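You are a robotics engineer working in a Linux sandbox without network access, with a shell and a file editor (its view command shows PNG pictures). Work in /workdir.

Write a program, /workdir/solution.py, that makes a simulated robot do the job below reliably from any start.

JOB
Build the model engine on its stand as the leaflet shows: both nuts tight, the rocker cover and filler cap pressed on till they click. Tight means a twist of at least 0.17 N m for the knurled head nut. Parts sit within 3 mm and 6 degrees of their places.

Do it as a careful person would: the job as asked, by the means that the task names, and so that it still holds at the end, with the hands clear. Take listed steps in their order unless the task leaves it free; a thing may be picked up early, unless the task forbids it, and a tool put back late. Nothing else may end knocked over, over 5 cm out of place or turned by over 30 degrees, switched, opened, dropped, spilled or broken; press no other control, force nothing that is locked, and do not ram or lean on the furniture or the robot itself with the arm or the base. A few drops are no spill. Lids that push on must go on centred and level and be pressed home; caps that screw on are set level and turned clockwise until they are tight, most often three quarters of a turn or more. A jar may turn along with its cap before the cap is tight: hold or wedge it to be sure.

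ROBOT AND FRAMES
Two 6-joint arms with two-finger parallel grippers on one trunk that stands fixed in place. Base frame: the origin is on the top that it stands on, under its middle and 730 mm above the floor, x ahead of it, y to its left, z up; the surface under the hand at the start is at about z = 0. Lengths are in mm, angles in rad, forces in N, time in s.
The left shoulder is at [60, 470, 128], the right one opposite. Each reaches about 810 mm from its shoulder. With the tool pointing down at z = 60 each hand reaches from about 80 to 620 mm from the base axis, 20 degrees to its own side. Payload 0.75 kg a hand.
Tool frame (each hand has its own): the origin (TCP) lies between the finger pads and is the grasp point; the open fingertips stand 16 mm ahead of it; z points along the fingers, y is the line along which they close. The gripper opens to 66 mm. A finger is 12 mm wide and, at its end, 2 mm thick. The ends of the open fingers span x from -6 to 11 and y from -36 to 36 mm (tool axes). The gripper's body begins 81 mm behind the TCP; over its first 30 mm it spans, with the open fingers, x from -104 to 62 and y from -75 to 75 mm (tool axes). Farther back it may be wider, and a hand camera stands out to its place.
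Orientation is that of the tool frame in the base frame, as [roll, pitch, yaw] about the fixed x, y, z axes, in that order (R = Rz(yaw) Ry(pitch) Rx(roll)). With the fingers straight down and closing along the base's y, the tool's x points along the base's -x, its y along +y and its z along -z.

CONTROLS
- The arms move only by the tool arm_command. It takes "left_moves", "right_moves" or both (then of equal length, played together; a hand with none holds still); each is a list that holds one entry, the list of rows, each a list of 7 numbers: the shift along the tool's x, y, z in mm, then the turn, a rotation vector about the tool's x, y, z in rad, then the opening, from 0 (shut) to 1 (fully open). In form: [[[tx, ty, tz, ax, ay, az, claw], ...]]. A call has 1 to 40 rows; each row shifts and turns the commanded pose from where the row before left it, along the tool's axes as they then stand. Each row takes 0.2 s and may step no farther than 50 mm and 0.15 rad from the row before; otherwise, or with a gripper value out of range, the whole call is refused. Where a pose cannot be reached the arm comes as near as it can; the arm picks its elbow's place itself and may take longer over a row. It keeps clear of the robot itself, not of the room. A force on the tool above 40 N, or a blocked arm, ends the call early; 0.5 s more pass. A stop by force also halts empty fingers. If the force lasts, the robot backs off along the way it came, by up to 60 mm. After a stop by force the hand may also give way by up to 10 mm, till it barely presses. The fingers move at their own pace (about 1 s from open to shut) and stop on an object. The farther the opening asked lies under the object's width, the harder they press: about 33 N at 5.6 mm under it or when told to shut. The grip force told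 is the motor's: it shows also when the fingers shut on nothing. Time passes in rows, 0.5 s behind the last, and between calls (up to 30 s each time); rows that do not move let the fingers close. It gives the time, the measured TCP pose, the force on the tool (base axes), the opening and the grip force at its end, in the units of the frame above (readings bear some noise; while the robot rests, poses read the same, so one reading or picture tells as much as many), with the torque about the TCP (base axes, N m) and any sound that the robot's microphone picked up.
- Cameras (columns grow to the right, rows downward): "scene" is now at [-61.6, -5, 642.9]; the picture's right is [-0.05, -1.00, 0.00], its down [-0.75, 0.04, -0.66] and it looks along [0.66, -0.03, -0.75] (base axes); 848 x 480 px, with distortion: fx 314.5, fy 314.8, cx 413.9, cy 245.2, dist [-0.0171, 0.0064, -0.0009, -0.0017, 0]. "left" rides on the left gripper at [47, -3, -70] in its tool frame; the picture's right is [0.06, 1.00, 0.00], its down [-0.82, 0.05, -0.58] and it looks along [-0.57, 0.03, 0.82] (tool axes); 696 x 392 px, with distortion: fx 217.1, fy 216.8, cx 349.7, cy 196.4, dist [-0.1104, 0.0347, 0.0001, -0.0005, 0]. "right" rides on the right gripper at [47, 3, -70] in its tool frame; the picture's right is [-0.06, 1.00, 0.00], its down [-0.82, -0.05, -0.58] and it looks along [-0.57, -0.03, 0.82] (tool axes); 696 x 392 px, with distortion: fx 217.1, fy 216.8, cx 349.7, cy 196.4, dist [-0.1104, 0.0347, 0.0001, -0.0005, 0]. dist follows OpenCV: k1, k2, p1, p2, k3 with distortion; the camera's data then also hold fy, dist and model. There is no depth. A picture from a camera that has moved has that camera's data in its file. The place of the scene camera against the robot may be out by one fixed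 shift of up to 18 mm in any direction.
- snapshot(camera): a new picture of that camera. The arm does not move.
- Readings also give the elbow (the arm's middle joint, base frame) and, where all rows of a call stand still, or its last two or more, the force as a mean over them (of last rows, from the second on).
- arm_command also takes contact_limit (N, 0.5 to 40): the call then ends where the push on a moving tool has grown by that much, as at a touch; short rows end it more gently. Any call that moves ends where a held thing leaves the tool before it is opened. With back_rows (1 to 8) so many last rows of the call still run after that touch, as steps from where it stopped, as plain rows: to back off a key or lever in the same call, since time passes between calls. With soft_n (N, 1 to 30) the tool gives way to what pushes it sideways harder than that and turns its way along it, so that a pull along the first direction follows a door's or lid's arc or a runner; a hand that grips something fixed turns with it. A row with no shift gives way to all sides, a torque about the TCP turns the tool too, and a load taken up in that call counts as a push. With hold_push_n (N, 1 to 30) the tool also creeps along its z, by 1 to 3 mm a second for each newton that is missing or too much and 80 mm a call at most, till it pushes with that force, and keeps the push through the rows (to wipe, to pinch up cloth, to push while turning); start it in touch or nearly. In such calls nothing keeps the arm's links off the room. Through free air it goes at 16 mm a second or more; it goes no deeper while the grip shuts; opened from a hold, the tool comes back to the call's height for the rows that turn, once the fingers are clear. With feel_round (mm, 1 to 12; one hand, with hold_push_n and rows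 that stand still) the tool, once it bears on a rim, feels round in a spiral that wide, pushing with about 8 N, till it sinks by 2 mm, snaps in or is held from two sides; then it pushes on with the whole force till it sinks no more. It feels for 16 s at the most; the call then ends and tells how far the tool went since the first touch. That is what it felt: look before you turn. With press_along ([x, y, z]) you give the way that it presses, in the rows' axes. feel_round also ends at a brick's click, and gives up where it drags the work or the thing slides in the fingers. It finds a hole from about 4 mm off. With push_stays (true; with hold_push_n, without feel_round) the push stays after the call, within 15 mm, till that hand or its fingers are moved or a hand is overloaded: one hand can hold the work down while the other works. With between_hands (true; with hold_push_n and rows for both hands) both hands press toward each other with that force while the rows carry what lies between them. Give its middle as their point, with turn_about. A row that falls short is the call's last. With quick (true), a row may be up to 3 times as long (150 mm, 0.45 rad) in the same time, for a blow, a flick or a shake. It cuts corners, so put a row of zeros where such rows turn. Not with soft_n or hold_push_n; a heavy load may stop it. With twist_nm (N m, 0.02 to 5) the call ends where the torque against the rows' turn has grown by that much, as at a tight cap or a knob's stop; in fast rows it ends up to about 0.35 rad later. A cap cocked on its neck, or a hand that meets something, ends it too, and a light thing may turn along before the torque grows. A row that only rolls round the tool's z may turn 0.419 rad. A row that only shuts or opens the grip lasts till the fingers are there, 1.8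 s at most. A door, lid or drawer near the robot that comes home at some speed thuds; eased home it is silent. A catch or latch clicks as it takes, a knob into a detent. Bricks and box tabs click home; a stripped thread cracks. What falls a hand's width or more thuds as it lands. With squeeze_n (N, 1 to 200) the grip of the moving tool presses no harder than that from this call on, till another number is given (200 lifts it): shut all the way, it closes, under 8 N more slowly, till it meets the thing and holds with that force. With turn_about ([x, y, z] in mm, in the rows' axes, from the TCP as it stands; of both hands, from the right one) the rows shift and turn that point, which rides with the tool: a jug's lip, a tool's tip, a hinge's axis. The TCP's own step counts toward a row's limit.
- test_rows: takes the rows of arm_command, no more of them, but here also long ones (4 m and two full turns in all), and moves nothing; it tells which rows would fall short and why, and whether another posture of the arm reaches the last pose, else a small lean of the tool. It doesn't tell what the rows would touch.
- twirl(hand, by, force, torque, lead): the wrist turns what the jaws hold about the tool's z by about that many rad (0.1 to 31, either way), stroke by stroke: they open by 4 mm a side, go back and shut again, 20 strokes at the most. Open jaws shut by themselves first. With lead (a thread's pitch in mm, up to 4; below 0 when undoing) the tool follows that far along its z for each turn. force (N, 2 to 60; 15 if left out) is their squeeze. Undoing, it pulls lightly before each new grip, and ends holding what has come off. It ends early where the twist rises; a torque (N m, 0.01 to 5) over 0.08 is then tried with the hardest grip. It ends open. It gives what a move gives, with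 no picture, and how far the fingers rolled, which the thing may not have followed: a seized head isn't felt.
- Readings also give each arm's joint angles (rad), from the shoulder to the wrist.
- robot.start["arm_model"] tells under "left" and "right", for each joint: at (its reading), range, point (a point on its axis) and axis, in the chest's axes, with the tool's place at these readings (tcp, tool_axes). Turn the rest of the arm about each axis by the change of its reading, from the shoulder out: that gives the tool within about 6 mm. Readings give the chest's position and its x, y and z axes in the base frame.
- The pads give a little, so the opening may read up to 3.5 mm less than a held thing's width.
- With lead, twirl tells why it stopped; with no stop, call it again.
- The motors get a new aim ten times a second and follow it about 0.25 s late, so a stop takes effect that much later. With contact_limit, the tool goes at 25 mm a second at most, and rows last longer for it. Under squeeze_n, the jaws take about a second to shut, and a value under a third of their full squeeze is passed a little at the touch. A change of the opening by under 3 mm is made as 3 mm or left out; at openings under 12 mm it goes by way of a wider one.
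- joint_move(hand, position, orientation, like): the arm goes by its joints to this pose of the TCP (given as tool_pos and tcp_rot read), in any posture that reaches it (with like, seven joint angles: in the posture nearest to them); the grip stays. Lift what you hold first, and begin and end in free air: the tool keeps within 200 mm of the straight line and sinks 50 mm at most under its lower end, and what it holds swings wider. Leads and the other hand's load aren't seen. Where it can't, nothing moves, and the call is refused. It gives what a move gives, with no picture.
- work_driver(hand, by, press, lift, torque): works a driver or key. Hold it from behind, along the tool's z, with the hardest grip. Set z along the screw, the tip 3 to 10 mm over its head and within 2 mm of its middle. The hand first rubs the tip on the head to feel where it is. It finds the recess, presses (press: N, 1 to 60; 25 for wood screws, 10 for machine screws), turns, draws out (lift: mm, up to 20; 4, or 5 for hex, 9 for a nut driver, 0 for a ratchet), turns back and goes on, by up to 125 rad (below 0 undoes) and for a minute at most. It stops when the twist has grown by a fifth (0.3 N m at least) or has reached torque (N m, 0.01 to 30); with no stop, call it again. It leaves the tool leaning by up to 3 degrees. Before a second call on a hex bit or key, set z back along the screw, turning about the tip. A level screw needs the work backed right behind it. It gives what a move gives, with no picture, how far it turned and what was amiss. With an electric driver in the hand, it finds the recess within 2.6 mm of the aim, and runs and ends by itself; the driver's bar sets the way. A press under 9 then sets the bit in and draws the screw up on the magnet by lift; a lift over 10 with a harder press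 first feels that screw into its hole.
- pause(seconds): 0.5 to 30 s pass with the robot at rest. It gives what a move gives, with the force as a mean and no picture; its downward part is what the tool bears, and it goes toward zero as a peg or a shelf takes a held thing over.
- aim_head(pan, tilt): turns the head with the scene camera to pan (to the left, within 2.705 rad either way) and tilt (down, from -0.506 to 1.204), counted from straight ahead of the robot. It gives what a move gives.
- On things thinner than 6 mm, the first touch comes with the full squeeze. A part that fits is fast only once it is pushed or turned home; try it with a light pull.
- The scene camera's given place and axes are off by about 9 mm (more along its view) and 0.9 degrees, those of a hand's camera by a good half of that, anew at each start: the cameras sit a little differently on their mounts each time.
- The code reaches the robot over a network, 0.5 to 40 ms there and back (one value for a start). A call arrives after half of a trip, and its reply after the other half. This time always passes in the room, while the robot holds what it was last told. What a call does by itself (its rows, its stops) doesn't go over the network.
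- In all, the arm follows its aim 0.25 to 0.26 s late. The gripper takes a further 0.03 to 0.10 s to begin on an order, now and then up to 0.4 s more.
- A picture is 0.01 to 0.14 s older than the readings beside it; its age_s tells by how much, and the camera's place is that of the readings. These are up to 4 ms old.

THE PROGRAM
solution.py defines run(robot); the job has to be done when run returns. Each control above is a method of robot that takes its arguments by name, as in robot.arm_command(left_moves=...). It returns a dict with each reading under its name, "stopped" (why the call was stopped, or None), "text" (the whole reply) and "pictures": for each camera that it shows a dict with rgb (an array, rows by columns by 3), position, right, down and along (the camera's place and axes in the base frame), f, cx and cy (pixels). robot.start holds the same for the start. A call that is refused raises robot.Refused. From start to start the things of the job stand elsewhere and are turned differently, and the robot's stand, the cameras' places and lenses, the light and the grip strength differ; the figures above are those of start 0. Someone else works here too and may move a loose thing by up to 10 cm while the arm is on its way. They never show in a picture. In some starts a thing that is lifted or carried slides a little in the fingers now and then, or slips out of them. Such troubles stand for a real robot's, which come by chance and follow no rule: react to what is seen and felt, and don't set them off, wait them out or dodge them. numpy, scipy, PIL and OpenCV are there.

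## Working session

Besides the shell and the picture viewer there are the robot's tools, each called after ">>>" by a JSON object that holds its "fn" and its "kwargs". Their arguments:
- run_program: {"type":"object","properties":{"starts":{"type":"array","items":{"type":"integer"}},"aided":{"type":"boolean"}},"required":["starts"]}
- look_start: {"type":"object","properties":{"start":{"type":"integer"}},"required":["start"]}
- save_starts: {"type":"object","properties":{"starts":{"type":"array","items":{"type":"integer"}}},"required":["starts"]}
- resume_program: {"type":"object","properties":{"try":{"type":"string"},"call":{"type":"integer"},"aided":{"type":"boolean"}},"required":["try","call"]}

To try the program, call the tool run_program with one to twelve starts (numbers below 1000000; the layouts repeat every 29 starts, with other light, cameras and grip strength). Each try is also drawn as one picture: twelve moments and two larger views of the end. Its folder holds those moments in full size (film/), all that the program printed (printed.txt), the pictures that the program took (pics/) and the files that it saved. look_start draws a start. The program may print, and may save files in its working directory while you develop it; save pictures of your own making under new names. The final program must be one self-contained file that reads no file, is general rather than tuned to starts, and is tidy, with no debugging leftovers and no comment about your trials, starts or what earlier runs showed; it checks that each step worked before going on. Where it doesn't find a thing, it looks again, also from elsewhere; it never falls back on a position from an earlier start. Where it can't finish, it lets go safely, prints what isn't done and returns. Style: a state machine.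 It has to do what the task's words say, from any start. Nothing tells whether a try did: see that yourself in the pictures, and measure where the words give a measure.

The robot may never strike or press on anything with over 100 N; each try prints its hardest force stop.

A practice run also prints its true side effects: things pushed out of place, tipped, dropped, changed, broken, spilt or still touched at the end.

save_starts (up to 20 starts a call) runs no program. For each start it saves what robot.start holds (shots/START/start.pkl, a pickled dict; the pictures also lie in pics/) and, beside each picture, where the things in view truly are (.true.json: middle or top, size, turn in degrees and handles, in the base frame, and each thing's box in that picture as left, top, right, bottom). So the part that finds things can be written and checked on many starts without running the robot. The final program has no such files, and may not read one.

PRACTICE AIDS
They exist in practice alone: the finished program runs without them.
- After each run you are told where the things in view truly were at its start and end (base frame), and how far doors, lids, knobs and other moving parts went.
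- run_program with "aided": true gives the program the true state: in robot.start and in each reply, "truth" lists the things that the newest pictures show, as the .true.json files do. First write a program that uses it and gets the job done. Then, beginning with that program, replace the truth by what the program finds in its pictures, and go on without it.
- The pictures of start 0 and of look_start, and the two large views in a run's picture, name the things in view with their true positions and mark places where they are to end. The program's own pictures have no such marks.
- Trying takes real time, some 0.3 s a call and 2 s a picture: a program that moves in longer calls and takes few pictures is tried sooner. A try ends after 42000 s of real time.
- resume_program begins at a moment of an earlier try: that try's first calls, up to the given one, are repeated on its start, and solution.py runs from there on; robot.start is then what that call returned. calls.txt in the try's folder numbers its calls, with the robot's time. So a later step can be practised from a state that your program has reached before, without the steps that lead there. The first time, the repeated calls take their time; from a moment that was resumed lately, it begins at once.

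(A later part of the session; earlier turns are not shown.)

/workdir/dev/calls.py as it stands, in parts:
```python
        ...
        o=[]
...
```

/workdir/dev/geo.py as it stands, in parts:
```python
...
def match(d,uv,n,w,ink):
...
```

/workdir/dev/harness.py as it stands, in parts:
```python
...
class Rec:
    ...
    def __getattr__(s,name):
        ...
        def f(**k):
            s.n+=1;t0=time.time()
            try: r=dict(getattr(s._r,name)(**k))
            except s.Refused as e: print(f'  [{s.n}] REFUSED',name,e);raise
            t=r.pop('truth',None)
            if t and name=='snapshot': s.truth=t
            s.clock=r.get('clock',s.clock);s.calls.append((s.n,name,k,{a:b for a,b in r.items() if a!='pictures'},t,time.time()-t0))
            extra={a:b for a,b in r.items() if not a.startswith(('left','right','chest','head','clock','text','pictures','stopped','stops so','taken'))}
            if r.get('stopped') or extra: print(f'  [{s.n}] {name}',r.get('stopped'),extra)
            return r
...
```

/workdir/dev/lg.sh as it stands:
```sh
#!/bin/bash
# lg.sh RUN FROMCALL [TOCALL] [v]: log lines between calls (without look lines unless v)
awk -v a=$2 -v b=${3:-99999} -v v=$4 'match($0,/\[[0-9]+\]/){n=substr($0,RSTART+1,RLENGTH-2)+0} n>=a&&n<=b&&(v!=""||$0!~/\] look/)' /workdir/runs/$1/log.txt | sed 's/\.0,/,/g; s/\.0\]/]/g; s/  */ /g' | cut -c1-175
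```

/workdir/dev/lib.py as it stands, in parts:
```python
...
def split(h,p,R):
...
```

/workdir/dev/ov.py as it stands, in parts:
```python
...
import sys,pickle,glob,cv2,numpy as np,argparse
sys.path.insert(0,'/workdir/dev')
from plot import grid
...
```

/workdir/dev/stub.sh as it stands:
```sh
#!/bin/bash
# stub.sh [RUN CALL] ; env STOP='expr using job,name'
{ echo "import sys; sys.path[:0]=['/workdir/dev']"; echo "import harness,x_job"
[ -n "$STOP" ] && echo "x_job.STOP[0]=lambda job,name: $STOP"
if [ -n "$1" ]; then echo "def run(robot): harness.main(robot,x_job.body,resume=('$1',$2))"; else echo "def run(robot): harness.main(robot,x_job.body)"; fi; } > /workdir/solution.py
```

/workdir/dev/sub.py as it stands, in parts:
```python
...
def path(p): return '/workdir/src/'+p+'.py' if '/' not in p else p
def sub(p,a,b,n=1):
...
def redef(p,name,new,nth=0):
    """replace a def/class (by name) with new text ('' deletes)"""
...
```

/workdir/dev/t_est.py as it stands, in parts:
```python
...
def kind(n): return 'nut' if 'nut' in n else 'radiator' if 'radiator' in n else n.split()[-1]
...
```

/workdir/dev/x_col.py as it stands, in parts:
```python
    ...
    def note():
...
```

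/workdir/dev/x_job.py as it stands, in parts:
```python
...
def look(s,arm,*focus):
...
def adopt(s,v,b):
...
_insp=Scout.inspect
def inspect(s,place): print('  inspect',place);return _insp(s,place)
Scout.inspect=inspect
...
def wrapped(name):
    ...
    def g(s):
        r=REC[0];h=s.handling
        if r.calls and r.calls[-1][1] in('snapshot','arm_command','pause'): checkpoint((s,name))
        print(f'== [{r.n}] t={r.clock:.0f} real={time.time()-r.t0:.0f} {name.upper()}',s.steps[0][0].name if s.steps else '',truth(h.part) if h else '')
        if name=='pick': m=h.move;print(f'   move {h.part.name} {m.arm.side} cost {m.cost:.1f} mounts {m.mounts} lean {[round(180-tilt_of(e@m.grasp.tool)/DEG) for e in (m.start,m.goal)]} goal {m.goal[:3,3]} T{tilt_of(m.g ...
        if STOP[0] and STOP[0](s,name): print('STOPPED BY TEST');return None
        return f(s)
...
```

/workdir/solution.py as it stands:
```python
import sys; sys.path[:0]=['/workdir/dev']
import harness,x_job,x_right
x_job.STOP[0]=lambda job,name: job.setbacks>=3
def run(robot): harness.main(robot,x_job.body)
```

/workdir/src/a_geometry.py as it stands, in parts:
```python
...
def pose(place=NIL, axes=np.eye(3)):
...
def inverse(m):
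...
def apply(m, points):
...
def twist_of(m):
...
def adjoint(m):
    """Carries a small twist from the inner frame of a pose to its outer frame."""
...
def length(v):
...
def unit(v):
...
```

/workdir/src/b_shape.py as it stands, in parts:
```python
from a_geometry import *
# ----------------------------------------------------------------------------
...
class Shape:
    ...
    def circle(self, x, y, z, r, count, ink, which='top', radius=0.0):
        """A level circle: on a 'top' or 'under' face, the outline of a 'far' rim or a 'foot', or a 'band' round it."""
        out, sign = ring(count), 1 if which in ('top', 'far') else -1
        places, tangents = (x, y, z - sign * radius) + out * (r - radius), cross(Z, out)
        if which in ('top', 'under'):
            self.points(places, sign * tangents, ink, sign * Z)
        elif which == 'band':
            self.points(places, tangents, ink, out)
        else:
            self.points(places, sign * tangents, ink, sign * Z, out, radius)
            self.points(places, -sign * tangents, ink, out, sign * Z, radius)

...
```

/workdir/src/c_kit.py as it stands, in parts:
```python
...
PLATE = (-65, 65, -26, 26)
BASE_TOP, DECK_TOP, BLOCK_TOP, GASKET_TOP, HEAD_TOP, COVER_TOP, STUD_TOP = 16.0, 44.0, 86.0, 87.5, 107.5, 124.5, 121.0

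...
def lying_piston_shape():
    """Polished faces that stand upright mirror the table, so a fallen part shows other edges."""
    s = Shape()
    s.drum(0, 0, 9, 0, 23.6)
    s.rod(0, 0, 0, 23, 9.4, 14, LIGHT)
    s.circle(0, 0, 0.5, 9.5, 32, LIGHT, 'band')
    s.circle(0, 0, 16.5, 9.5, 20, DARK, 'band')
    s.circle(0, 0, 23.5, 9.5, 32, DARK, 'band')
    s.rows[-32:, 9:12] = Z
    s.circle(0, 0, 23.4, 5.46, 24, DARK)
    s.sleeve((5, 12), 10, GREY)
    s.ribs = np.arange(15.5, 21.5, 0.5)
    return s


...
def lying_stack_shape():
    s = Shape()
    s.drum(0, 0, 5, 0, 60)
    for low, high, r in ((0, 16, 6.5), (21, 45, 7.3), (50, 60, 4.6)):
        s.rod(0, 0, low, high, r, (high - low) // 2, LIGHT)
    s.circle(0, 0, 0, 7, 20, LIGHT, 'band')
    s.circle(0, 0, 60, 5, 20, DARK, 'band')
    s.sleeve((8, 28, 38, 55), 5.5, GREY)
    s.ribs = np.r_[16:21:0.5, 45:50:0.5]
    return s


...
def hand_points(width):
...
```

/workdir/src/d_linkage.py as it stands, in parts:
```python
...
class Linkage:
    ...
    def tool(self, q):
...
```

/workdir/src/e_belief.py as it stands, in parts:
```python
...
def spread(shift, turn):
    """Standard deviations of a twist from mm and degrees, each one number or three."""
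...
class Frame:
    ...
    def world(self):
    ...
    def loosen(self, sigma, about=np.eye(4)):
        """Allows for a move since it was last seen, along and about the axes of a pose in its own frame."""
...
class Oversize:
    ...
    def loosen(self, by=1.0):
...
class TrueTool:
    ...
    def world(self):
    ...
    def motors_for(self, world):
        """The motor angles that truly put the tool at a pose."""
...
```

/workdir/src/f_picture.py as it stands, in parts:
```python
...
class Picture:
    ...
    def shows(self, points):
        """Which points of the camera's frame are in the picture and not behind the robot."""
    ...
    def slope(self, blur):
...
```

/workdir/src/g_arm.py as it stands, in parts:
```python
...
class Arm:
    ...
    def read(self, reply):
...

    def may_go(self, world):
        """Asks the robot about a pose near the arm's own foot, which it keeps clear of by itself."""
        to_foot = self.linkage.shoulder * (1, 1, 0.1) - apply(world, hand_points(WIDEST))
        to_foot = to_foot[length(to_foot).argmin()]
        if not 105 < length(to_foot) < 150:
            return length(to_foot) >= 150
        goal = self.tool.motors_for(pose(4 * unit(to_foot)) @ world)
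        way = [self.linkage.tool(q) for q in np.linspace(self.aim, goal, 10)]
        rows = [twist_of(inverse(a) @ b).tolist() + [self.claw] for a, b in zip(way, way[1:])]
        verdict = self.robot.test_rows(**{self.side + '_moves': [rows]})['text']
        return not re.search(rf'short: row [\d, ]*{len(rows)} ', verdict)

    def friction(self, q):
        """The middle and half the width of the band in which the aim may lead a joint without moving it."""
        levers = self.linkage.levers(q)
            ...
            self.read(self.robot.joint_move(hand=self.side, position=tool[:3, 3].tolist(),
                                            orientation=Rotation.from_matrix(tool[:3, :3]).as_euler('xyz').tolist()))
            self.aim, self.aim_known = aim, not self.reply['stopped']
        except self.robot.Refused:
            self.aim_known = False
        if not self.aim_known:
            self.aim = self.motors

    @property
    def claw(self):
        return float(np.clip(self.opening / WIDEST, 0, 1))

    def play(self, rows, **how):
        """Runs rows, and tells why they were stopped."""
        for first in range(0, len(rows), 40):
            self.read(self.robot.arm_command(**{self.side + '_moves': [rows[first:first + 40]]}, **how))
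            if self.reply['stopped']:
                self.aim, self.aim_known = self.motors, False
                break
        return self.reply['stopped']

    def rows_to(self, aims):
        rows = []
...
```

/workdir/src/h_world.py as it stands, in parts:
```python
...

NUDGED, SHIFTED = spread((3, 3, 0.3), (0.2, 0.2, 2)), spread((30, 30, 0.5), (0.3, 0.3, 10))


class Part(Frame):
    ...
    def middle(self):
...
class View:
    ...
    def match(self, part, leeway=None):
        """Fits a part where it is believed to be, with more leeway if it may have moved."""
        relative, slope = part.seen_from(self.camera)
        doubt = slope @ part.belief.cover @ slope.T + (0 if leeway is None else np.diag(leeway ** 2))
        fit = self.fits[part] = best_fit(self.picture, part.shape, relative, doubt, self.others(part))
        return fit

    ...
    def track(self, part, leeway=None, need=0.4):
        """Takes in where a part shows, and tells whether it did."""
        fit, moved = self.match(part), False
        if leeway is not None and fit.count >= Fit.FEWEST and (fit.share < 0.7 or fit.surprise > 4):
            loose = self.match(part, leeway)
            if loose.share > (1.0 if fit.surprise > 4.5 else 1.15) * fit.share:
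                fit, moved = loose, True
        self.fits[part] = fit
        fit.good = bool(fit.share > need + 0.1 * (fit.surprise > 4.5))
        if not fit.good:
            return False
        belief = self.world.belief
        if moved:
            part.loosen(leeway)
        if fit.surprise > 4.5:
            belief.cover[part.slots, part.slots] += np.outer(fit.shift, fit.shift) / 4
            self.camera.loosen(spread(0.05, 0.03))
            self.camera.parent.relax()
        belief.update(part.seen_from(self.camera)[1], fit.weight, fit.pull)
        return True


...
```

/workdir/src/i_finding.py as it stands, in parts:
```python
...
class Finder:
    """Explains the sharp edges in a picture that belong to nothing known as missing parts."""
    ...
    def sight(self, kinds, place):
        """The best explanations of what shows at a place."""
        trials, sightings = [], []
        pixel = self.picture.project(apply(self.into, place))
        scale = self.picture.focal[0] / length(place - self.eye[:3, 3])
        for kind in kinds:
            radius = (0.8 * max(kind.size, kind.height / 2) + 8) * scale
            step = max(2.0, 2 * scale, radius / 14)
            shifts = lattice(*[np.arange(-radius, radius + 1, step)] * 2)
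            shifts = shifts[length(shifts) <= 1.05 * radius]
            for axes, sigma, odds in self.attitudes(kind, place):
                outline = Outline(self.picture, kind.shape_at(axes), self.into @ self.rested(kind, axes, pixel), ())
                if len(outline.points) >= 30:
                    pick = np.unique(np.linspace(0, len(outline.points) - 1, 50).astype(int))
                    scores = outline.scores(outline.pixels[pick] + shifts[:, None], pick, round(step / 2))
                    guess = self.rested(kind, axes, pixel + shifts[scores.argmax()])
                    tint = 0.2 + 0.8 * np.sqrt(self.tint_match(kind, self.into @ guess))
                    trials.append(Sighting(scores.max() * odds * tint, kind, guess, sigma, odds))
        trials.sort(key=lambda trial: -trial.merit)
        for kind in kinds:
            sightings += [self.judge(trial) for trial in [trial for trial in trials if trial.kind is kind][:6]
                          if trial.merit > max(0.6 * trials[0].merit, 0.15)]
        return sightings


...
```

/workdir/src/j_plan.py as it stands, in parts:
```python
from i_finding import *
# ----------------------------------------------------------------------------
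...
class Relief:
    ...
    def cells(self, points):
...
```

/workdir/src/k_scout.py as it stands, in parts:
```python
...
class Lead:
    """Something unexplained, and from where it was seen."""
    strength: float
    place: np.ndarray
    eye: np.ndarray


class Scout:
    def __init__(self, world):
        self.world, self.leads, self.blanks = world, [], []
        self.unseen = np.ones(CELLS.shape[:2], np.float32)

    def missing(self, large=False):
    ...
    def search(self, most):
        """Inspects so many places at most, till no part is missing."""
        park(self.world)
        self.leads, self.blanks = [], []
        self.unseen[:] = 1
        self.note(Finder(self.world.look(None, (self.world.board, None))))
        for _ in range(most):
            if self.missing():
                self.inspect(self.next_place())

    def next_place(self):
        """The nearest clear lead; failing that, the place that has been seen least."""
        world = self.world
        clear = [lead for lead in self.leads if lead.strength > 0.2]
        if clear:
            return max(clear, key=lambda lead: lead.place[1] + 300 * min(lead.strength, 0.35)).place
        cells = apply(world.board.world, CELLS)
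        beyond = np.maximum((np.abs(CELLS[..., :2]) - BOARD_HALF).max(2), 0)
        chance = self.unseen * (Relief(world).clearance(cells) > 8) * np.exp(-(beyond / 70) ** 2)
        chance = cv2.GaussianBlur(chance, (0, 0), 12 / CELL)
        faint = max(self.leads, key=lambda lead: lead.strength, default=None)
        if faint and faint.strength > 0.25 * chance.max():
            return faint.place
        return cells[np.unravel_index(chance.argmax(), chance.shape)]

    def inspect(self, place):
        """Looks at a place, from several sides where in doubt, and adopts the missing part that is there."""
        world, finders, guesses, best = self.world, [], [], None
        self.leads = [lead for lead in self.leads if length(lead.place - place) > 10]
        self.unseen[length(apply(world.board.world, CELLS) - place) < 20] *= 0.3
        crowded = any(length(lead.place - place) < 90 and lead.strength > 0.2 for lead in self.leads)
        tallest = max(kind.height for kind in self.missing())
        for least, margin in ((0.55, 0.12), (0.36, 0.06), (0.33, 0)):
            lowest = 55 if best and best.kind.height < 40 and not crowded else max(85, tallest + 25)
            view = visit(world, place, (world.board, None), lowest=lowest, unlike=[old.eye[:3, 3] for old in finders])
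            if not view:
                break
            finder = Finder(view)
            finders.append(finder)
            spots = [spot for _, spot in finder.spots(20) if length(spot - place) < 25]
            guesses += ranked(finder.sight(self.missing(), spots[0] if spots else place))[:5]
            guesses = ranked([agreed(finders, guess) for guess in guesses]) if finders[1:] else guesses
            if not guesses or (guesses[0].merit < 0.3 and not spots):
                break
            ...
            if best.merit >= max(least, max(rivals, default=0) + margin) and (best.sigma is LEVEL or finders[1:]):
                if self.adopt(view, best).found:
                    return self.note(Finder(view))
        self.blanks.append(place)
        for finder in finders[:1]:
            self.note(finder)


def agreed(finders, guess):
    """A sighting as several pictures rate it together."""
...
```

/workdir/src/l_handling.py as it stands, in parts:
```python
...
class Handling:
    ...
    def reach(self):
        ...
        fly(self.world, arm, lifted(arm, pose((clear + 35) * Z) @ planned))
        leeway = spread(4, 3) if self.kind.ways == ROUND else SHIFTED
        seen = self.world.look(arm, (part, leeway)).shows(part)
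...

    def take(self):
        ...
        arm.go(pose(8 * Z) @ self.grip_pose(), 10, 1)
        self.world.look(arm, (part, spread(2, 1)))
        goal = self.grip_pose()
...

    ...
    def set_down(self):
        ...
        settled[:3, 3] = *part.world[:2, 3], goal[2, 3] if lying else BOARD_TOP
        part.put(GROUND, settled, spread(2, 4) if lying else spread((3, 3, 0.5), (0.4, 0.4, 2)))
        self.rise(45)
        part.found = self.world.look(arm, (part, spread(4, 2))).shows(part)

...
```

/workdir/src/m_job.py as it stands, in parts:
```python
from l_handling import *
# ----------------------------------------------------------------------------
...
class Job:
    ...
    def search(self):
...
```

View /workdir/pics/a.png

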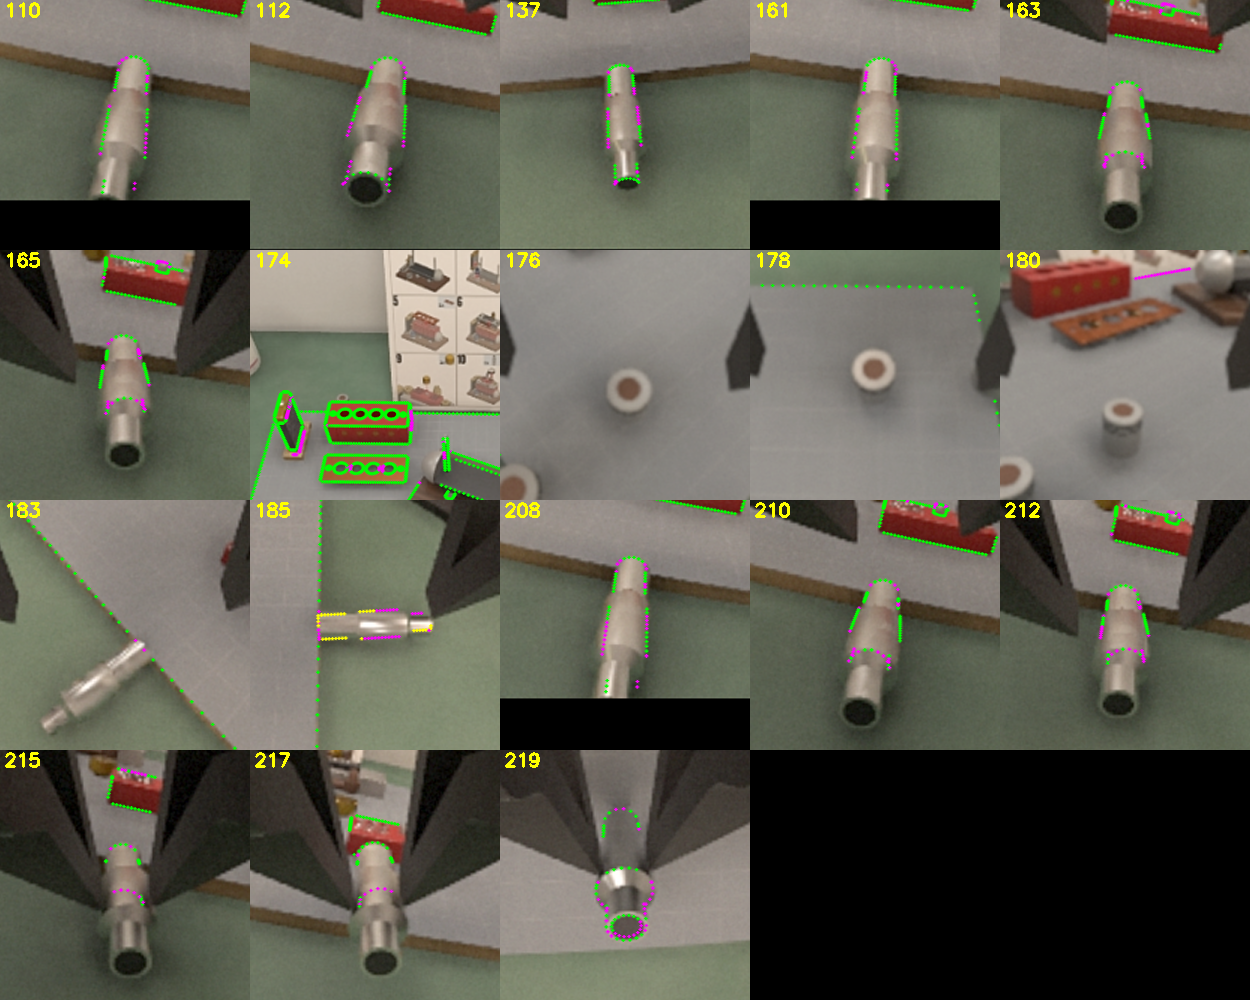

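```bash
cd /workdir; cat > /tmp/e.py <<'E'
import sys; sys.path[:0]=['/workdir/dev']
from sub import *
redef('g_arm','may_go','''
    def may_go(self, world):
        """Asks the robot about a pose near the arm's foot or the camera's mast, as it keeps clear of them by itself."""
        points = apply(world, hand_points(WIDEST))
        to_foot, to_mast = self.linkage.shoulder * (1, 1, 0.1) - points, points * (-1, -1, 0)
        to_body = min(np.vstack([to_foot[length(to_foot).argmin()], to_mast[length(to_mast).argmin()]]), key=length)
        if length(to_body) > 150 or length(to_foot).min() < 105:
            return length(to_body) > 150
        goal = self.tool.motors_for(pose(4 * unit(to_body)) @ world)
        way = [self.linkage.tool(q) for q in np.linspace(self.aim, goal, 10)]
        rows = [twist_of(inverse(a) @ b).tolist() + [self.claw] for a, b in zip(way, way[1:])]
        verdict = self.robot.test_rows(**{self.side + '_moves': [rows]})['text']
        return not re.search(rf'short: row [\\d, ]*{len(rows)} ', verdict)
''')
sub('h_world','''    @property
    def held(self):''','''    @property
    def level(self):
        """The axes in which it has leeway: level ones while it rests on the table."""
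        return pose(self.kind.height / 2 * Z, self.world[:3, :3].T) if self.parent is GROUND else np.eye(4)

    @property
    def held(self):''')
sub('h_world','''        doubt = slope @ part.belief.cover @ slope.T + (0 if leeway is None else np.diag(leeway ** 2))
''','''        loose = adjoint(part.level) * (0 if leeway is None else leeway)
        doubt = slope @ part.belief.cover @ slope.T + loose @ loose.T
''')
sub('h_world','part.loosen(leeway)','part.loosen(leeway, part.level)')
sub('h_world','''NUDGED, SHIFTED = spread((3, 3, 0.3), (0.2, 0.2, 2)), spread((30, 30, 0.5), (0.3, 0.3, 10))''','''NUDGED, SHIFTED = spread((3, 3, 0.3), (0.2, 0.2, 2)), spread((30, 30, 0.5), (0.3, 0.3, 10))
ROLLED = spread((4, 4, 1), (1, 1, 4))''')
sub('l_handling','leeway = spread(4, 3) if','leeway = ROLLED if')
sub('l_handling','''        part.put(GROUND, settled, spread(2, 4) if lying else spread((3, 3, 0.5), (0.4, 0.4, 2)))
''','''        part.put(GROUND, settled, spread(0.4, 0.3))
        part.loosen(NUDGED, part.level)
''')
sub('l_handling','(part, spread(4, 2))).shows(part)','(part, 2 * ROLLED)).shows(part)')
sub('l_handling','self.world.look(arm, (part, spread(2, 1)))','self.world.look(arm, (part, ROLLED / 2))')
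sub('c_kit','((0, 16, 6.5), (21, 45, 7.3), (50, 60, 4.6))','((0, 16, 6.7), (21, 45, 7.7), (50, 60, 4.8))')
sub('c_kit','''    s.circle(0, 0, 60, 5, 20, DARK, 'band')
''','''    s.circle(0, 0, 60, 5, 20, DARK, 'end')
    s.circle(0, 0, 60, 4.1, 18, DARK)
''')
sub('c_kit','''    s.circle(0, 0, 23.5, 9.5, 32, DARK, 'band')
    s.rows[-32:, 9:12] = Z
''','''    s.circle(0, 0, 23.5, 9.5, 32, DARK, 'end')
''')
sub('b_shape','''        """A level circle: on a 'top' or 'under' face, the outline of a 'far' rim or a 'foot', or a 'band' round it."""''','''        """A level circle: on a 'top' or 'under' face, the outline of a 'far' rim or a 'foot', a 'band' round it,
        or the band at its upper 'end' while the top is turned away."""''')
sub('b_shape','''        elif which == 'band':
            self.points(places, tangents, ink, out)''','''        elif which in ('band', 'end'):
            self.points(places, tangents, ink, out, Z * (which == 'end'))''')
sub('/workdir/dev/harness.py',"'stops so','taken'))","'stops so','taken','every row'))")
sub('/workdir/dev/x_job.py',"('snapshot','arm_command','pause')","('snapshot','arm_command','pause','test_rows')")
E
python3 /tmp/e.py; for s in 41 31 50; do grep "inspect\|sight\|ADOPT" runs/027_start$s/log.txt | tail -$((s==41?30:16)) | sed 's/  */ /g; s/exhaust //g; s/ inspect//; s/ sight//' | cut -c1-125 | tr -d "'\n"; echo; echo; done
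```

```text
 [ 528. -267.8 13.9] [(piston, 90, 0.33), (piston, 90, 0.32), (piston, 90, 0.29), (piston, 90, 0.27)] [(piston, 90, 0.26), (piston, 90, 0.24), (piston, 90, 0.21), (piston, 90, 0.2)] [(piston, 90, 0.2), (piston, 90, 0.19), (piston, 90, 0.18), (piston, 90, 0.17)] [ 199. -417.7 13.9] [(piston, 90, 0.35), (piston, 90, 0.26), (piston, 90, 0.26), (piston, 90, 0.22)] [(piston, 90, 0.26), (piston, 90, 0.25), (piston, 90, 0.24), (piston, 90, 0.24)] [(piston, 90, 0.19), (piston, 90, 0.18), (piston, 90, 0.18), (piston, 90, 0.17)] [208.6 333.2 13.9] [(piston, 90, 0.18), (piston, 90, 0.17), (piston, 90, 0.17), (piston, 90, 0.1)] [(piston, 90, 0.13), (piston, 90, 0.11), (piston, 90, 0.11), (piston, 90, 0.11)] [(piston, 90, 0.13), (piston, 90, 0.11), (piston, 90, 0.1), (piston, 90, 0.1)] [ 529.5 -175.8 13.9] [(piston, 90, 0.31), (piston, 90, 0.28), (piston, 90, 0.23), (piston, 90, 0.09)] [403.3 244.8 14. ] [507.9 88.4 13.9] [542.2 40.6 13.9] [(piston, 90, 0.28), (piston, 90, 0.19), (piston, 90, 0.17), (piston, 90, 0.15)] [(piston, 90, 0.22), (piston, 90, 0.2), (piston, 90, 0.17), (piston, 90, 0.13)] [ 479.3 -399.8 13.9] [ 513.4 -413.7 13.9] [(piston, 90, 0.3), (piston, 90, 0.23), (piston, 90, 0.23), (piston, 90, 0.17)] [(piston, 90, 0.22), (piston, 90, 0.21), (piston, 90, 0.18), (piston, 90, 0.17)] [(piston, 90, 0.2), (piston, 90, 0.2), (piston, 90, 0.16), (piston, 90, 0.16)] [506.8 252.4 13.9] [197.5 132.1 13.9] [170. 77.9 13.9] [(piston, 90, 0.56), (piston, 90, 0.55), (piston, 90, 0.14), (piston, 90, 0.14)] [(piston, 90, 0.55), (piston, 90, 0.54), (piston, 90, 0.54), (piston, 90, 0.54)] ADOPT piston 0.55 True me [161.5 77. 12.3] z11.8 y171.2 T88.0 | true [158.0, 75.0, 10.0] [-3.0, 23.0] y-98.0 T90

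 [(stack, 90, 0.28), (stack, 90, 0.2), (stack, 90, 0.2), (stack, 180, 0.2)] [519.1 140.2 14. ] [(stack, 180, 0.32), (stack, 0, 0.3), (stack, 90, 0.25), (stack, 90, 0.18)] [(stack, 0, 0.27), (stack, 0, 0.19), (stack, 180, 0.19), (stack, 180, 0.18)] [(stack, 0, 0.23), (stack, 0, 0.21), (stack, 90, 0.18), (stack, 180, 0.17)] [ 376.8 -229.9 14. ] [431.2 140.3 13.9] [533.2 -19.7 14. ] [(stack, 90, 0.24), (stack, 90, 0.22), (stack, 90, 0.19), (stack, 90, 0.13)] [(stack, 90, 0.19), (stack, 90, 0.19), (stack, 90, 0.15), (stack, 90, 0.15)] [533.1 52.3 14. ] [(stack, 90, 0.2), (stack, 90, 0.17), (stack, 90, 0.16), (stack, 90, 0.12)] [(stack, 90, 0.21), (stack, 90, 0.16), (stack, 90, 0.16), (stack, 90, 0.16)] [ 384.1 -270.3 14. ] [(stack, 0, 0.56), (stack, 180, 0.17)] ADOPT stack 0.56 True me [ 385.5 -270.8 39. ] z9.0 y0.0 T0.0 | true [387.0, -274.0, 39.0] [9.0, 69.0] y19.0 T0

 [ 271.6 -340.6 14. ] [490.9 21.7 14. ] [530.8 215.7 14. ] [420.3 -93.3 14. ] [195.4 326.3 13.9] [(stack, 90, 0.18), (stack, 90, 0.13), (stack, 90, 0.13), (stack, 90, 0.1)] [(stack, 90, 0.14), (stack, 90, 0.11), (stack, 180, 0.1), (stack, 90, 0.1)] [(stack, 90, 0.15), (stack, 90, 0.11), (stack, 90, 0.1), (stack, 90, 0.1)] [ 522.6 -235.4 14. ] [(stack, 90, 0.29), (stack, 180, 0.27), (stack, 90, 0.23), (stack, 90, 0.22)] [(stack, 90, 0.29), (stack, 180, 0.22), (stack, 90, 0.22), (stack, 0, 0.17)] [(stack, 90, 0.25), (stack, 90, 0.24), (stack, 180, 0.24), (stack, 0, 0.22)] [409.1 -9.4 14. ] [ 271.7 -369.6 14. ] [(stack, 0, 0.57), (stack, 180, 0.16), (stack, 90, 0.04)] ADOPT stack 0.57 True me [ 273.9 -369.7 39. ] z9.0 y-0.5 T0.0 | true [282.0, -368.0, 39.0] [9.0, 69.0] y-84.0 T0
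```

```bash
cd /workdir; cat > /tmp/e.py <<'E'
import sys; sys.path[:0]=['/workdir/dev']
from sub import *
sub('k_scout','self.inspect(self.next_place())','self.inspect(self.next_lead())')
sub('k_scout','def next_place(self):','def next_lead(self):')
sub('k_scout','300 * min(lead.strength, 0.35)).place','300 * min(lead.strength, 0.35))')
sub('k_scout','''            return faint.place
        return cells[np.unravel_index(chance.argmax(), chance.shape)]
''','''            return faint
        place = cells[np.unravel_index(chance.argmax(), chance.shape)]
        return Lead(0, place, place + Z)
''')
sub('k_scout','''    eye: np.ndarray

''','''    eye: np.ndarray

    def as_top_of(self, kind):
        """Where a tall part's middle is, if its top was all that showed."""
        ray = self.eye - self.place
        return self.place + ray / ray[2] * (BOARD_TOP + kind.height - self.place[2]) - kind.height / 2 * Z

''')
sub('k_scout','''    def inspect(self, place):''','''    def inspect(self, lead):''')
sub('k_scout','''        world, finders, guesses, best = self.world, [], [], None
        self.leads = [lead for lead in self.leads if length(lead.place - place) > 10]
''','''        world, place, finders, guesses, best = self.world, lead.place, [], [], None
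        self.leads = [other for other in self.leads if length(other.place - place) > 10]
''')
sub('k_scout','any(length(lead.place - place) < 90 and lead.strength > 0.2 for lead in self.leads)','any(length(other.place - place) < 90 and other.strength > 0.2 for other in self.leads)')
sub('k_scout','''            guesses = ranked([agreed(finders, guess) for guess in guesses]) if finders[1:] else guesses
''','''            for kind in self.missing():
                if kind.height > 40 and all(guess.merit < 0.45 for guess in guesses):
                    guesses += [guess for guess in finder.sight([kind], lead.as_top_of(kind)) if guess.merit > 0.36]
            guesses = ranked([agreed(finders, guess) for guess in guesses]) if finders[1:] else best_first(guesses)
''')
sub('k_scout','''                if self.adopt(view, best).found:
                    return self.note(Finder(view))
        self.blanks.append(place)''','''                if self.adopt(view, best).found:
                    return self.note(Finder(view))
            if best.merit > 0.36:
                place = np.r_[best.middle[:2], place[2]]
        self.blanks.append(lead.place)''')
redef('i_finding','ranked','''
def best_first(sightings):
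    return sorted(sightings, key=lambda sighting: -sighting.merit)


def ranked(sightings):
    """The best first, where those that explain less of the picture than others count for less."""
    most = max([sighting.span for sighting in sightings], default=0) + 1e-6
    return best_first(replace(sighting, merit=sighting.merit * np.sqrt(sighting.span / most)) for sighting in sightings)
''')
sub('i_finding','''        trials.sort(key=lambda trial: -trial.merit)
''','''        trials = best_first(trials)
''')
redef('i_finding','is_bare','')
sub('/workdir/dev/x_job.py',"print('  inspect',place)","print('  inspect',place.place)")
E
python3 /tmp/e.py; STOP="job.setbacks>=3" dev/stub.sh; OMP_NUM_THREADS=1 python3 dev/t_plan.py 26
cat > dev/build.py <<'E'
# build.py [debug] : concatenates the modules into /workdir/solution.py (or argv[2])
import glob,re,sys,ast
debug=len(sys.argv)>1 and sys.argv[1]=='debug';parts=[]
for f in sorted(glob.glob('/workdir/src/?_*.py')):
    L=[l for l in open(f).read().split('\n') if not re.match(r'from [a-z]_\w+ import \*',l) and (debug or not l.endswith('# DEBUG'))]
    parts.append('\n'.join(L).strip('\n'))
s='\n\n\n'.join(parts)+'\n';out=sys.argv[2] if len(sys.argv)>2 else '/workdir/solution.py';open(out,'w').write(s)
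t=ast.parse(s);names=re.findall(r'\w+',s)
defs=[n.name for n in ast.walk(t) if isinstance(n,(ast.FunctionDef,ast.ClassDef))]+[x.id for n in t.body if isinstance(n,ast.Assign) for g in n.targets for x in ast.walk(g) if isinstance(x,ast.Name)]
print('lines',s.count('\n'),'unused',[d for d in defs if names.count(d)<2 and d!='__init__'],'long',[i+1 for i,l in enumerate(s.split('\n')) if len(l)>120])
import builtins,symtable
g={};exec(compile(s,out,'exec'),g)
def walk(tb):
    for y in tb.get_symbols():
        if y.is_global() and y.is_referenced() and y.get_name() not in g and not hasattr(builtins,y.get_name()): print('UNDEFINED',tb.get_name(),y.get_name())
        if tb.get_type()=='function' and y.is_local() and not y.is_referenced() and not y.is_parameter() and y.get_name()!='_' and not any(y.get_name() in [z.get_name() for z in c.get_symbols()] for c in tb.get_children()): print('unused local',tb.get_name(),y.get_name())
    for c in tb.get_children(): walk(c)
walk(symtable.symtable(s,out,'exec'))
E
python3 dev/build.py final /tmp/built.py
```

```text
26
lines 2622 unused ['wrap', 'COVER_TOP'] long [1527, 2212]
unused local pieces x
unused local pieces y
unused local pieces r
unused local slope soft
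unused local push lead
unused local __init__ tool
unused local __init__ joints
unused local others into
unused local others open_host
unused local air_way up
unused local air_way over
unused local mountings choices
unused local resting tilted
unused local detour onward
unused local detour halfway
unused local __init__ planner
unused local __init__ over
unused local in_the_way swept
unused local adopt into
```

```bash
cd /workdir; sed -i '/unused local/d' dev/build.py; cat > /tmp/e.py <<'E'
import sys; sys.path[:0]=['/workdir/dev']
from sub import *
redef('a_geometry','wrap','')
sub('c_kit','HEAD_TOP, COVER_TOP, STUD_TOP = 16.0, 44.0, 86.0, 87.5, 107.5, 124.5, 121.0','HEAD_TOP, STUD_TOP = 16.0, 44.0, 86.0, 87.5, 107.5, 121.0')
E
python3 /tmp/e.py; python3 dev/build.py final /tmp/built.py
```

```text
lines 2618 unused [] long [1523, 2208]
```

>>> {"fn": "run_program", "kwargs": {"starts": [42,47], "aided": true}}

```text
start 42: the program ran to its end; ended at 929 s after 1548 calls; force stops 0; side effects: none; picture: runs/028_start42/film.png
truly, at the start (base frame, mm): engine display stand middle [207.0, -33.0, 68.0], turned -168.0 degrees; model engine block middle [472.0, 165.0, 30.0], turned -91.0 degrees; model piston middle [222.0, 209.0, 21.0], turned 7.0 degrees; model piston middle [378.0, 1.0, 21.0], turned 76.0 degrees; model piston middle [238.0, 84.0, 21.0], turned 61.0 degrees; model piston middle [216.0, 271.0, 21.0], turned 18.0 degrees; model head gasket middle [387.0, 167.0, 19.0], turned -91.0 degrees; model cylinder head middle [446.0, -251.0, 28.0], turned -91.0 degrees; model air cleaner middle [499.0, -370.0, 18.0], turned -10.0 degrees; model exhaust stack middle [298.0, -344.0, 39.0], turned -35.0 degrees; model radiator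 core middle [450.0, 284.0, 54.0], turned -91.0 degrees; model oil filter middle [370.0, 70.0, 26.0], turned 15.0 degrees; knurled head nut middle [426.0, -406.0, 16.0], turned 161.0 degrees; knurled head nut middle [258.0, -389.0, 16.0], turned -164.0 degrees; model rocker cover middle [346.0, -224.0, 21.0], turned -91.0 degrees; model filler cap middle [292.0, -170.0, 16.0], turned 129.0 degrees
truly, at the end (base frame, mm): engine display stand middle [207.0, -35.0, 68.0], turned -167.0 degrees; model engine block middle [199.0, -37.0, 72.0], turned 13.0 degrees; model piston middle [211.0, -35.0, 73.0], turned 81.0 degrees; model piston middle [162.0, -46.0, 79.0], turned -91.0 degrees; model piston middle [187.0, -40.0, 73.0], turned 90.0 degrees; model piston middle [236.0, -29.0, 81.0], turned -90.0 degrees; model head gasket middle [199.0, -37.0, 94.0], turned 13.0 degrees; model cylinder head middle [200.0, -40.0, 114.0], turned -167.0 degrees; model air cleaner middle [209.0, -79.0, 132.0], turned 3.0 degrees; model exhaust stack middle [163.0, -6.0, 140.0], turned 24.0 degrees; model radiator core middle [294.0, -15.0, 70.0], turned 13.0 degrees; model oil filter middle [242.0, 15.0, 41.0], turned 13.0 degrees; knurled head nut middle [144.0, -49.0, 121.0], turned -139.0 degrees; knurled head nut middle [253.0, -24.0, 123.0], turned -130.0 degrees; model rocker cover middle [199.0, -37.0, 127.0], turned -167.0 degrees; model filler cap middle [198.0, -37.0, 139.0], turned 173.0 degrees
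LEFT []

start 47: the program ran to its end; ended at 997 s after 832 calls; force stops 0; side effects: none; picture: runs/028_start47/film.png
truly, at the start (base frame, mm): engine display stand middle [357.0, -45.0, 70.0], turned 3.0 degrees; model engine block middle [462.0, 170.0, 30.0], turned -90.0 degrees; model piston middle [352.0, 281.0, 21.0], turned -97.0 degrees; model piston middle [217.0, -25.0, 21.0], turned 81.0 degrees; model piston middle [295.0, 203.0, 21.0], turned -116.0 degrees; model piston middle [284.0, 79.0, 21.0], turned 31.0 degrees; model head gasket middle [377.0, 170.0, 19.0], turned -90.0 degrees; model cylinder head middle [444.0, -247.0, 28.0], turned -90.0 degrees; model air cleaner middle [328.0, -331.0, 18.0], turned 18.0 degrees; model exhaust stack middle [501.0, -355.0, 39.0], turned 95.0 degrees; model radiator core middle [437.0, 288.0, 54.0], turned -90.0 degrees; model oil filter middle [210.0, 170.0, 26.0], turned -51.0 degrees; knurled head nut middle [345.0, -181.0, 16.0], turned -42.0 degrees; knurled head nut middle [281.0, -206.0, 16.0], turned -68.0 degrees; model rocker cover middle [305.0, -427.0, 20.0], turned -16.0 degrees; model filler cap middle [436.0, -376.0, 16.0], turned 11.0 degrees
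truly, at the end (base frame, mm): engine display stand middle [345.0, -62.0, 70.0], turned -8.0 degrees; model engine block middle [354.0, -63.0, 74.0], turned -9.0 degrees; model piston middle [317.0, -57.0, 82.0], turned -91.0 degrees; model piston middle [391.0, -69.0, 82.0], turned 76.0 degrees; model piston middle [342.0, -61.0, 75.0], turned -155.0 degrees; model piston middle [366.0, -65.0, 75.0], turned 3.0 degrees; model head gasket middle [354.0, -63.0, 96.0], turned 172.0 degrees; model cylinder head middle [354.0, -60.0, 116.0], turned -8.0 degrees; model air cleaner middle [360.0, -20.0, 134.0], turned 85.0 degrees; model exhaust stack middle [375.0, -105.0, 143.0], turned 42.0 degrees; model radiator core middle [257.0, -49.0, 70.0], turned -8.0 degrees; model oil filter middle [296.0, -97.0, 42.0], turned -50.0 degrees; knurled head nut middle [409.0, -71.0, 124.0], turned -82.0 degrees; knurled head nut middle [298.0, -55.0, 124.0], turned -68.0 degrees; model rocker cover middle [353.0, -64.0, 129.0], turned -8.0 degrees; model filler cap middle [353.0, -64.0, 141.0], turned 67.0 degrees
LEFT []
```

```bash
cd /workdir; for s in 42 47; do dev/brief.sh 028_start$s; done
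```

```text
++++++ SEARCH[27,t58]i+i+i+i+i+i+i+i+i+i+
[60] adiator l0.7 [0,1] aa end 0.2 [-0.1 -0.6] -1.5 |0.87
[97]  filter l1.8 [10,11] aa end 1.2 [0.3 -0.7] 0.9 |0.73
[140] block l0.8 [0,1] aaa end 0.8 [-0.4 -0.6] -0.3 |0.92
[211] piston l0.6 [0,1] aa end 14.7 [-0.1 -0.6] -1.0 |0.97
[325] piston l0.6 [0,1] aa end 15.2 [-0.1 -0.3] -0.8 |0.97
[525] piston l0.6 [0,1] a end 15.1 [0. -0.1] -1.1 |0.96
[627] piston l1.3 [0,1] a end 15.9 [-0.2 -0.4] -1.1 |0.96
[675] gasket l0.7 [0,1] aaaa end 12.6 [-0.7 -0.1] 0.0 |0.86
[724] head r2.5 [30,29] aa end 1.1 [-0.8 1.3] -0.1 |0.74
[803] nut r0.7 [0,1] aa end 6.9 [-0.2 0.1] 1.1.,.,.,.,,.,.,.,, STOP[877] the torque grew by th, T-0.06,0.2,0.27,0.27] |0.72
[1040] nut r0.7 [0,1] a end 6.8 [-0.9 -0.2] 0.3.,,.,,.,.,,.,,.,,., STOP[1115] the torque grew by th,, Ttighten[0.0,0.25,0.25] |0.72
[1146] r cover r0.8 [0,1] aa SNAP end 0.6 [0.2 -0.1] -1.6 |0.83
[1254] ler cap r0.5 [0,1] aa SNAP end 0.5 [0.2 -0.4] 1.6 |0.93
[1442] t stack r0.5 [0,1] aaa end -0.5 [-0.5 -0.1] -0.0 |0.59
[1520] cleaner r0.7 [1,1] aa end -0.1 [-0.3 0.8] 0.0 |0.69 FINISH[1547,t925]
The engine is built.
END 1548 928.9 2720 55
++++++ SEARCH[27,t58]i+i+i+i+i+i+i+i+i+i+
[51] adiator r3.5 [10,10]  DRAG[61,t111]
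[74] adiator l1.2 [10,10] aa end 0.3 [0.8 -0.1] -1.4 |0.85
[112]  filter r2.3 [30,30] aaa end 1.3 [0.3 0.9] 0.5 |0.74
[147] block l2.9 [40,40] a end 0.9 [1.1 -0.1] -0.4 |0.91
[241] piston l2.4 [30,30] aa end 16.1 [-0. -0.5] -0.8 |0.93
[288] piston r1.0 [10,10] aa end 15.7 [-0.3 0.2] -1.7 |0.97
[322] piston l1.7 [20,20] aa end 15.0 [0.1 -0.] -1.0 |0.96
[360] piston l1.8 [20,20] aaa end 17.5 [0.2 -0.6] -0.7 |0.96
[405] gasket l2.5 [30,30] aa end 11.6 [-0.4 -0.] 0.3 |0.7
[441] head r0.7 [0,0] aaa end 0.5 [0.4 0.5] -0.1 |0.78
[482] nut r0.7 [0,0] aa end 7.0 [0.6 -0.1] 0.9.,,.,,,.,.,.,,.,., STOP[558] the torque grew by th, T0.23,0.16,0.12,-0.02]., STOP[578] the torque grew by th,, Ttighten[0.0,0.43,0.42] |0.71
[593] nut r1.2 [10,10] aaa end 6.9 [0.4 -0.1] 0.4.,,.,,,.,,.,.,,.,.,,,,, STOP[676] the torque grew by th,,, Ttighten[0.0,0.34,0.34] |0.7
[696] r cover r2.8 [19,0]  SET_DOWN[707,t867]
[715] r cover r0.8 [0,0] a SNAP end 0.0 [0. 0.2] -0.6 |0.81
[740] ler cap r0.5 [0,1] aa SNAP end -0.8 [0.4 -0.3] -0.0 |0.95
[769] t stack r0.7 [1,0] aaaaa end 0.5 [1.6 1.7] -0.1 |0.69
[802] cleaner r1.1 [10,10] aaa end 0.5 [0.9 1.1] -0.1 |0.48 FINISH[831,t993]
The engine is built.
END 832 996.8 2636 66
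```

View /workdir/runs/028_start47/film.png

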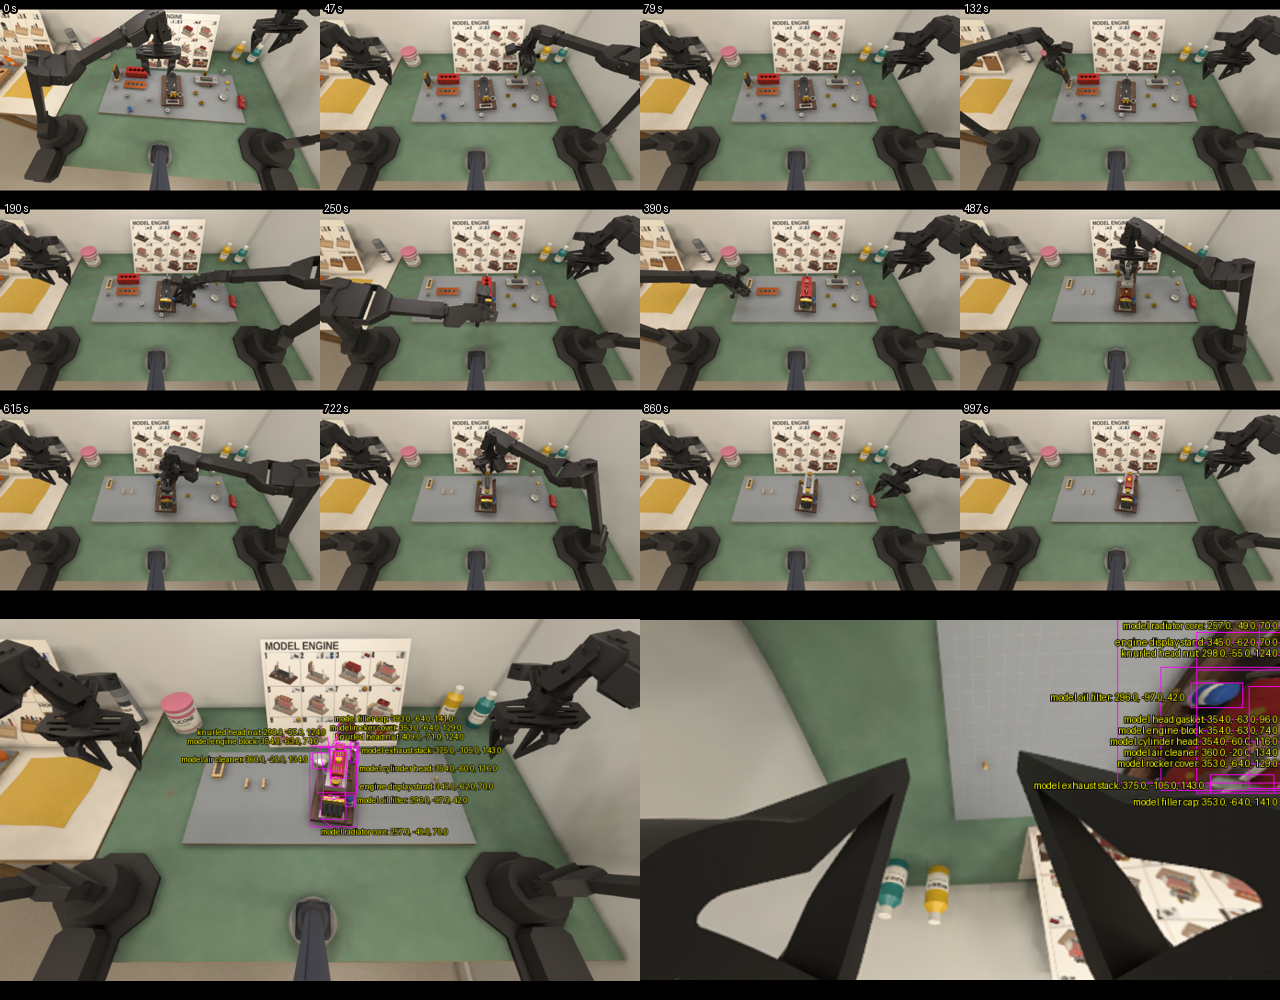

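```bash
cd /workdir; python3 dev/calls.py 028_start47 553-592 "head nut" stand | cut -c1-175; dev/lg.sh 028_start47 505 592 | grep "stroke\|tighten"
```

```text
553 arm_c r 4 24mm [296.1 -58.2 153.4] F [-1.1  0.1 -1.5] Mz 0.0 w 30.8  
554 arm_c r 14 0mm [298.1 -56.6 158. ] F [ 0.9  2.8 -0.2] Mz -0.08 w 36.9  
555 snap r head nut[295, -51, 125][118, 132]y-124T0 stand[343, -54, 70][9, 130]y-4T0
556 arm_c r 6 30mm [295.8 -58.5 139.2] F [-0.3  0.6  1.8] Mz -0.01 w 36.9  
557 arm_c r 2 8mm [295.4 -57.8 139.2] F [1.5 3.9 0.8] Mz 0.0 w 21.1  
558 arm_c r 33 0mm [295.3 -57.1 139.7] F [0.4 3.1 4.5] Mz -0.08 w 21.3  stopped in row 30 (right hand): the torque grew by
559 joint r 1 0mm [295.2 -57.1 139.7] F [-2.2 -3.5  0. ] Mz -0.03 w 21.3  
560 arm_c r 2 0mm [295.2 -57.2 139.7] F [-1.7 -2.4 -1. ] Mz 0.0 w 31.0  
561 arm_c r 4 23mm [295.7 -56.4 155.3] F [ 0.4  0.3 -2.9] Mz -0.02 w 31.0  
562 arm_c r 11 0mm [295.6 -55.9 156.5] F [ 0.   0.3 -1.4] Mz -0.05 w 36.9  
563 snap r head nut[295, -51, 124][117, 131]y-32T0 stand[343, -54, 70][9, 130]y-4T0
564 arm_c r 6 31mm [295.8 -59.1 137.8] F [-0.2  0.4  1.6] Mz -0.1 w 36.9  
565 arm_c r 2 7mm [295.4 -57.7 137.3] F [ 0.5  1.6 -0.3] Mz 0.0 w 21.9  
566 arm_c r 2 11mm [295.4 -57.6 137.3] F [-0.5 -2.4  4. ] Mz 0.0 w 21.9  
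567 arm_c r 1 0mm [295.4 -57.5 137.2] F [-1.2 -1.4  4.2] Mz 0.3 w 21.9  
568 arm_c r 1 0mm [295.3 -57.4 137.1] F [-0.5 -0.5  4. ] Mz 0.23 w 21.9  
569 arm_c r 1 0mm [295.2 -57.4 137. ] F [0.1 1.3 3. ] Mz 0.19 w 21.7  
570 arm_c r 1 0mm [294.7 -57.2 136.8] F [ 0.1 -0.8  2.6] Mz 0.05 w 20.9  
571 arm_c r 1 0mm [294.7 -57.1 136.8] F [-2.1 -1.8  4.1] Mz -0.31 w 20.7  
572 arm_c r 2 10mm [295.1 -57.  136.8] F [ 1.   1.5 -0.1] Mz 0.0 w 30.8  
573 arm_c r 5 26mm [296.  -57.5 153.4] F [-0.7 -0.7 -2.6] Mz -0.04 w 30.8  
574 arm_c r 3 0mm [296.7 -57.  156.6] F [ 1.6  2.3 -1.2] Mz -0.06 w 36.9  
575 snap r head nut[295, -51, 124][117, 131]y-48T0 stand[343, -54, 70][9, 130]y-4T0
576 arm_c r 6 30mm [295.1 -57.8 139.9] F [ 0.1 -0.1  1.3] Mz -0.06 w 36.9  
577 arm_c r 2 8mm [294.9 -58.2 139.9] F [-0.2 -1.1  0.3] Mz -0.04 w 22.2  
578 arm_c r 33 0mm [294.5 -57.8 140. ] F [-1.4 -2.5 -0.5] Mz -0.09 w 21.9  stopped in row 4 (right hand): the torque grew by 
579 joint r 1 0mm [294.5 -57.8 140. ] F [-0.9 -1.5 -0.1] Mz 0.02 w 21.9  
580 arm_c r 2 1mm [294.7 -57.8 140. ] F [0.6 0.6 0.2] Mz 0.05 w 31.4  
581 arm_c r 4 23mm [294.3 -58.3 153.2] F [-0.1  0.7 -1.6] Mz -0.06 w 31.4  
582 arm_c r 1 0mm [296.  -58.3 155.4] F [ 1.5  2.4 -0.4] Mz -0.05 w 37.4  
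583 snap r head nut[295, -51, 124][117, 131]y-48T0 stand[343, -54, 70][9, 130]y-4T0
584 arm_c r 6 30mm [297.5 -57.5 140. ] F [0.2 0.2 1.7] Mz -0.08 w 37.4  
585 arm_c r 6 2mm [295.7 -57.7 137.3] F [-0.1  0.8  1.5] Mz -0.1 w 37.4  
586 arm_c r 2 7mm [295.2 -57.6 137.2] F [-1.5 -1.8 -0.6] Mz 0.09 w 20.5  
587 arm_c r 2 11mm [295.2 -57.6 137.2] F [0.1 0.3 4.8] Mz 0.05 w 20.5  
588 arm_c r 1 0mm [295.3 -57.4 137.2] F [1.6 0.6 5.8] Mz 0.5 w 20.5  
589 arm_c r 1 0mm [295.7 -57.4 137.2] F [2.2 1.1 4.6] Mz 0.49 w 20.7  
590 arm_c r 1 0mm [295.8 -57.4 137.2] F [-0.3 -0.8  5.1] Mz 0.01 w 20.7  
591 arm_c r 2 11mm [295.5 -57.2 137.2] F [0.4 1.3 0.7] Mz 0.01 w 30.8  
592 arm_c r 7 53mm [295.1 -57.6 184.1] F [-0.7 -1.3 -2.5] Mz 0.01 w 30.8  
 stroke 2.79 0.07 21.1 [ 0.3 -0.9 21.4]
 stroke 2.79 0.07 20.9 [ 0.2 -1.2 19.6]
 stroke 2.79 0.09 21.1 [ 0.2 -0.7 22. ]
 stroke 2.8 0.06 20.7 [-0.7 -1.2 19.9]
 stroke 2.79 0.09 21.1 [-0.6 -1.8 19. ]
 stroke 2.79 0.03 20.9 [-0.4 -0.4 21.5]
 stroke 2.05 -0.08 21.3 [-0.6 0.6 22.5]
 tighten [0, 0.23, 0.16, 0.12, -0.02]
 stroke -2.33 -0.09 21.9 [-0.9 0.2 22.7]
 tighten [0, 0.43, 0.42]
```

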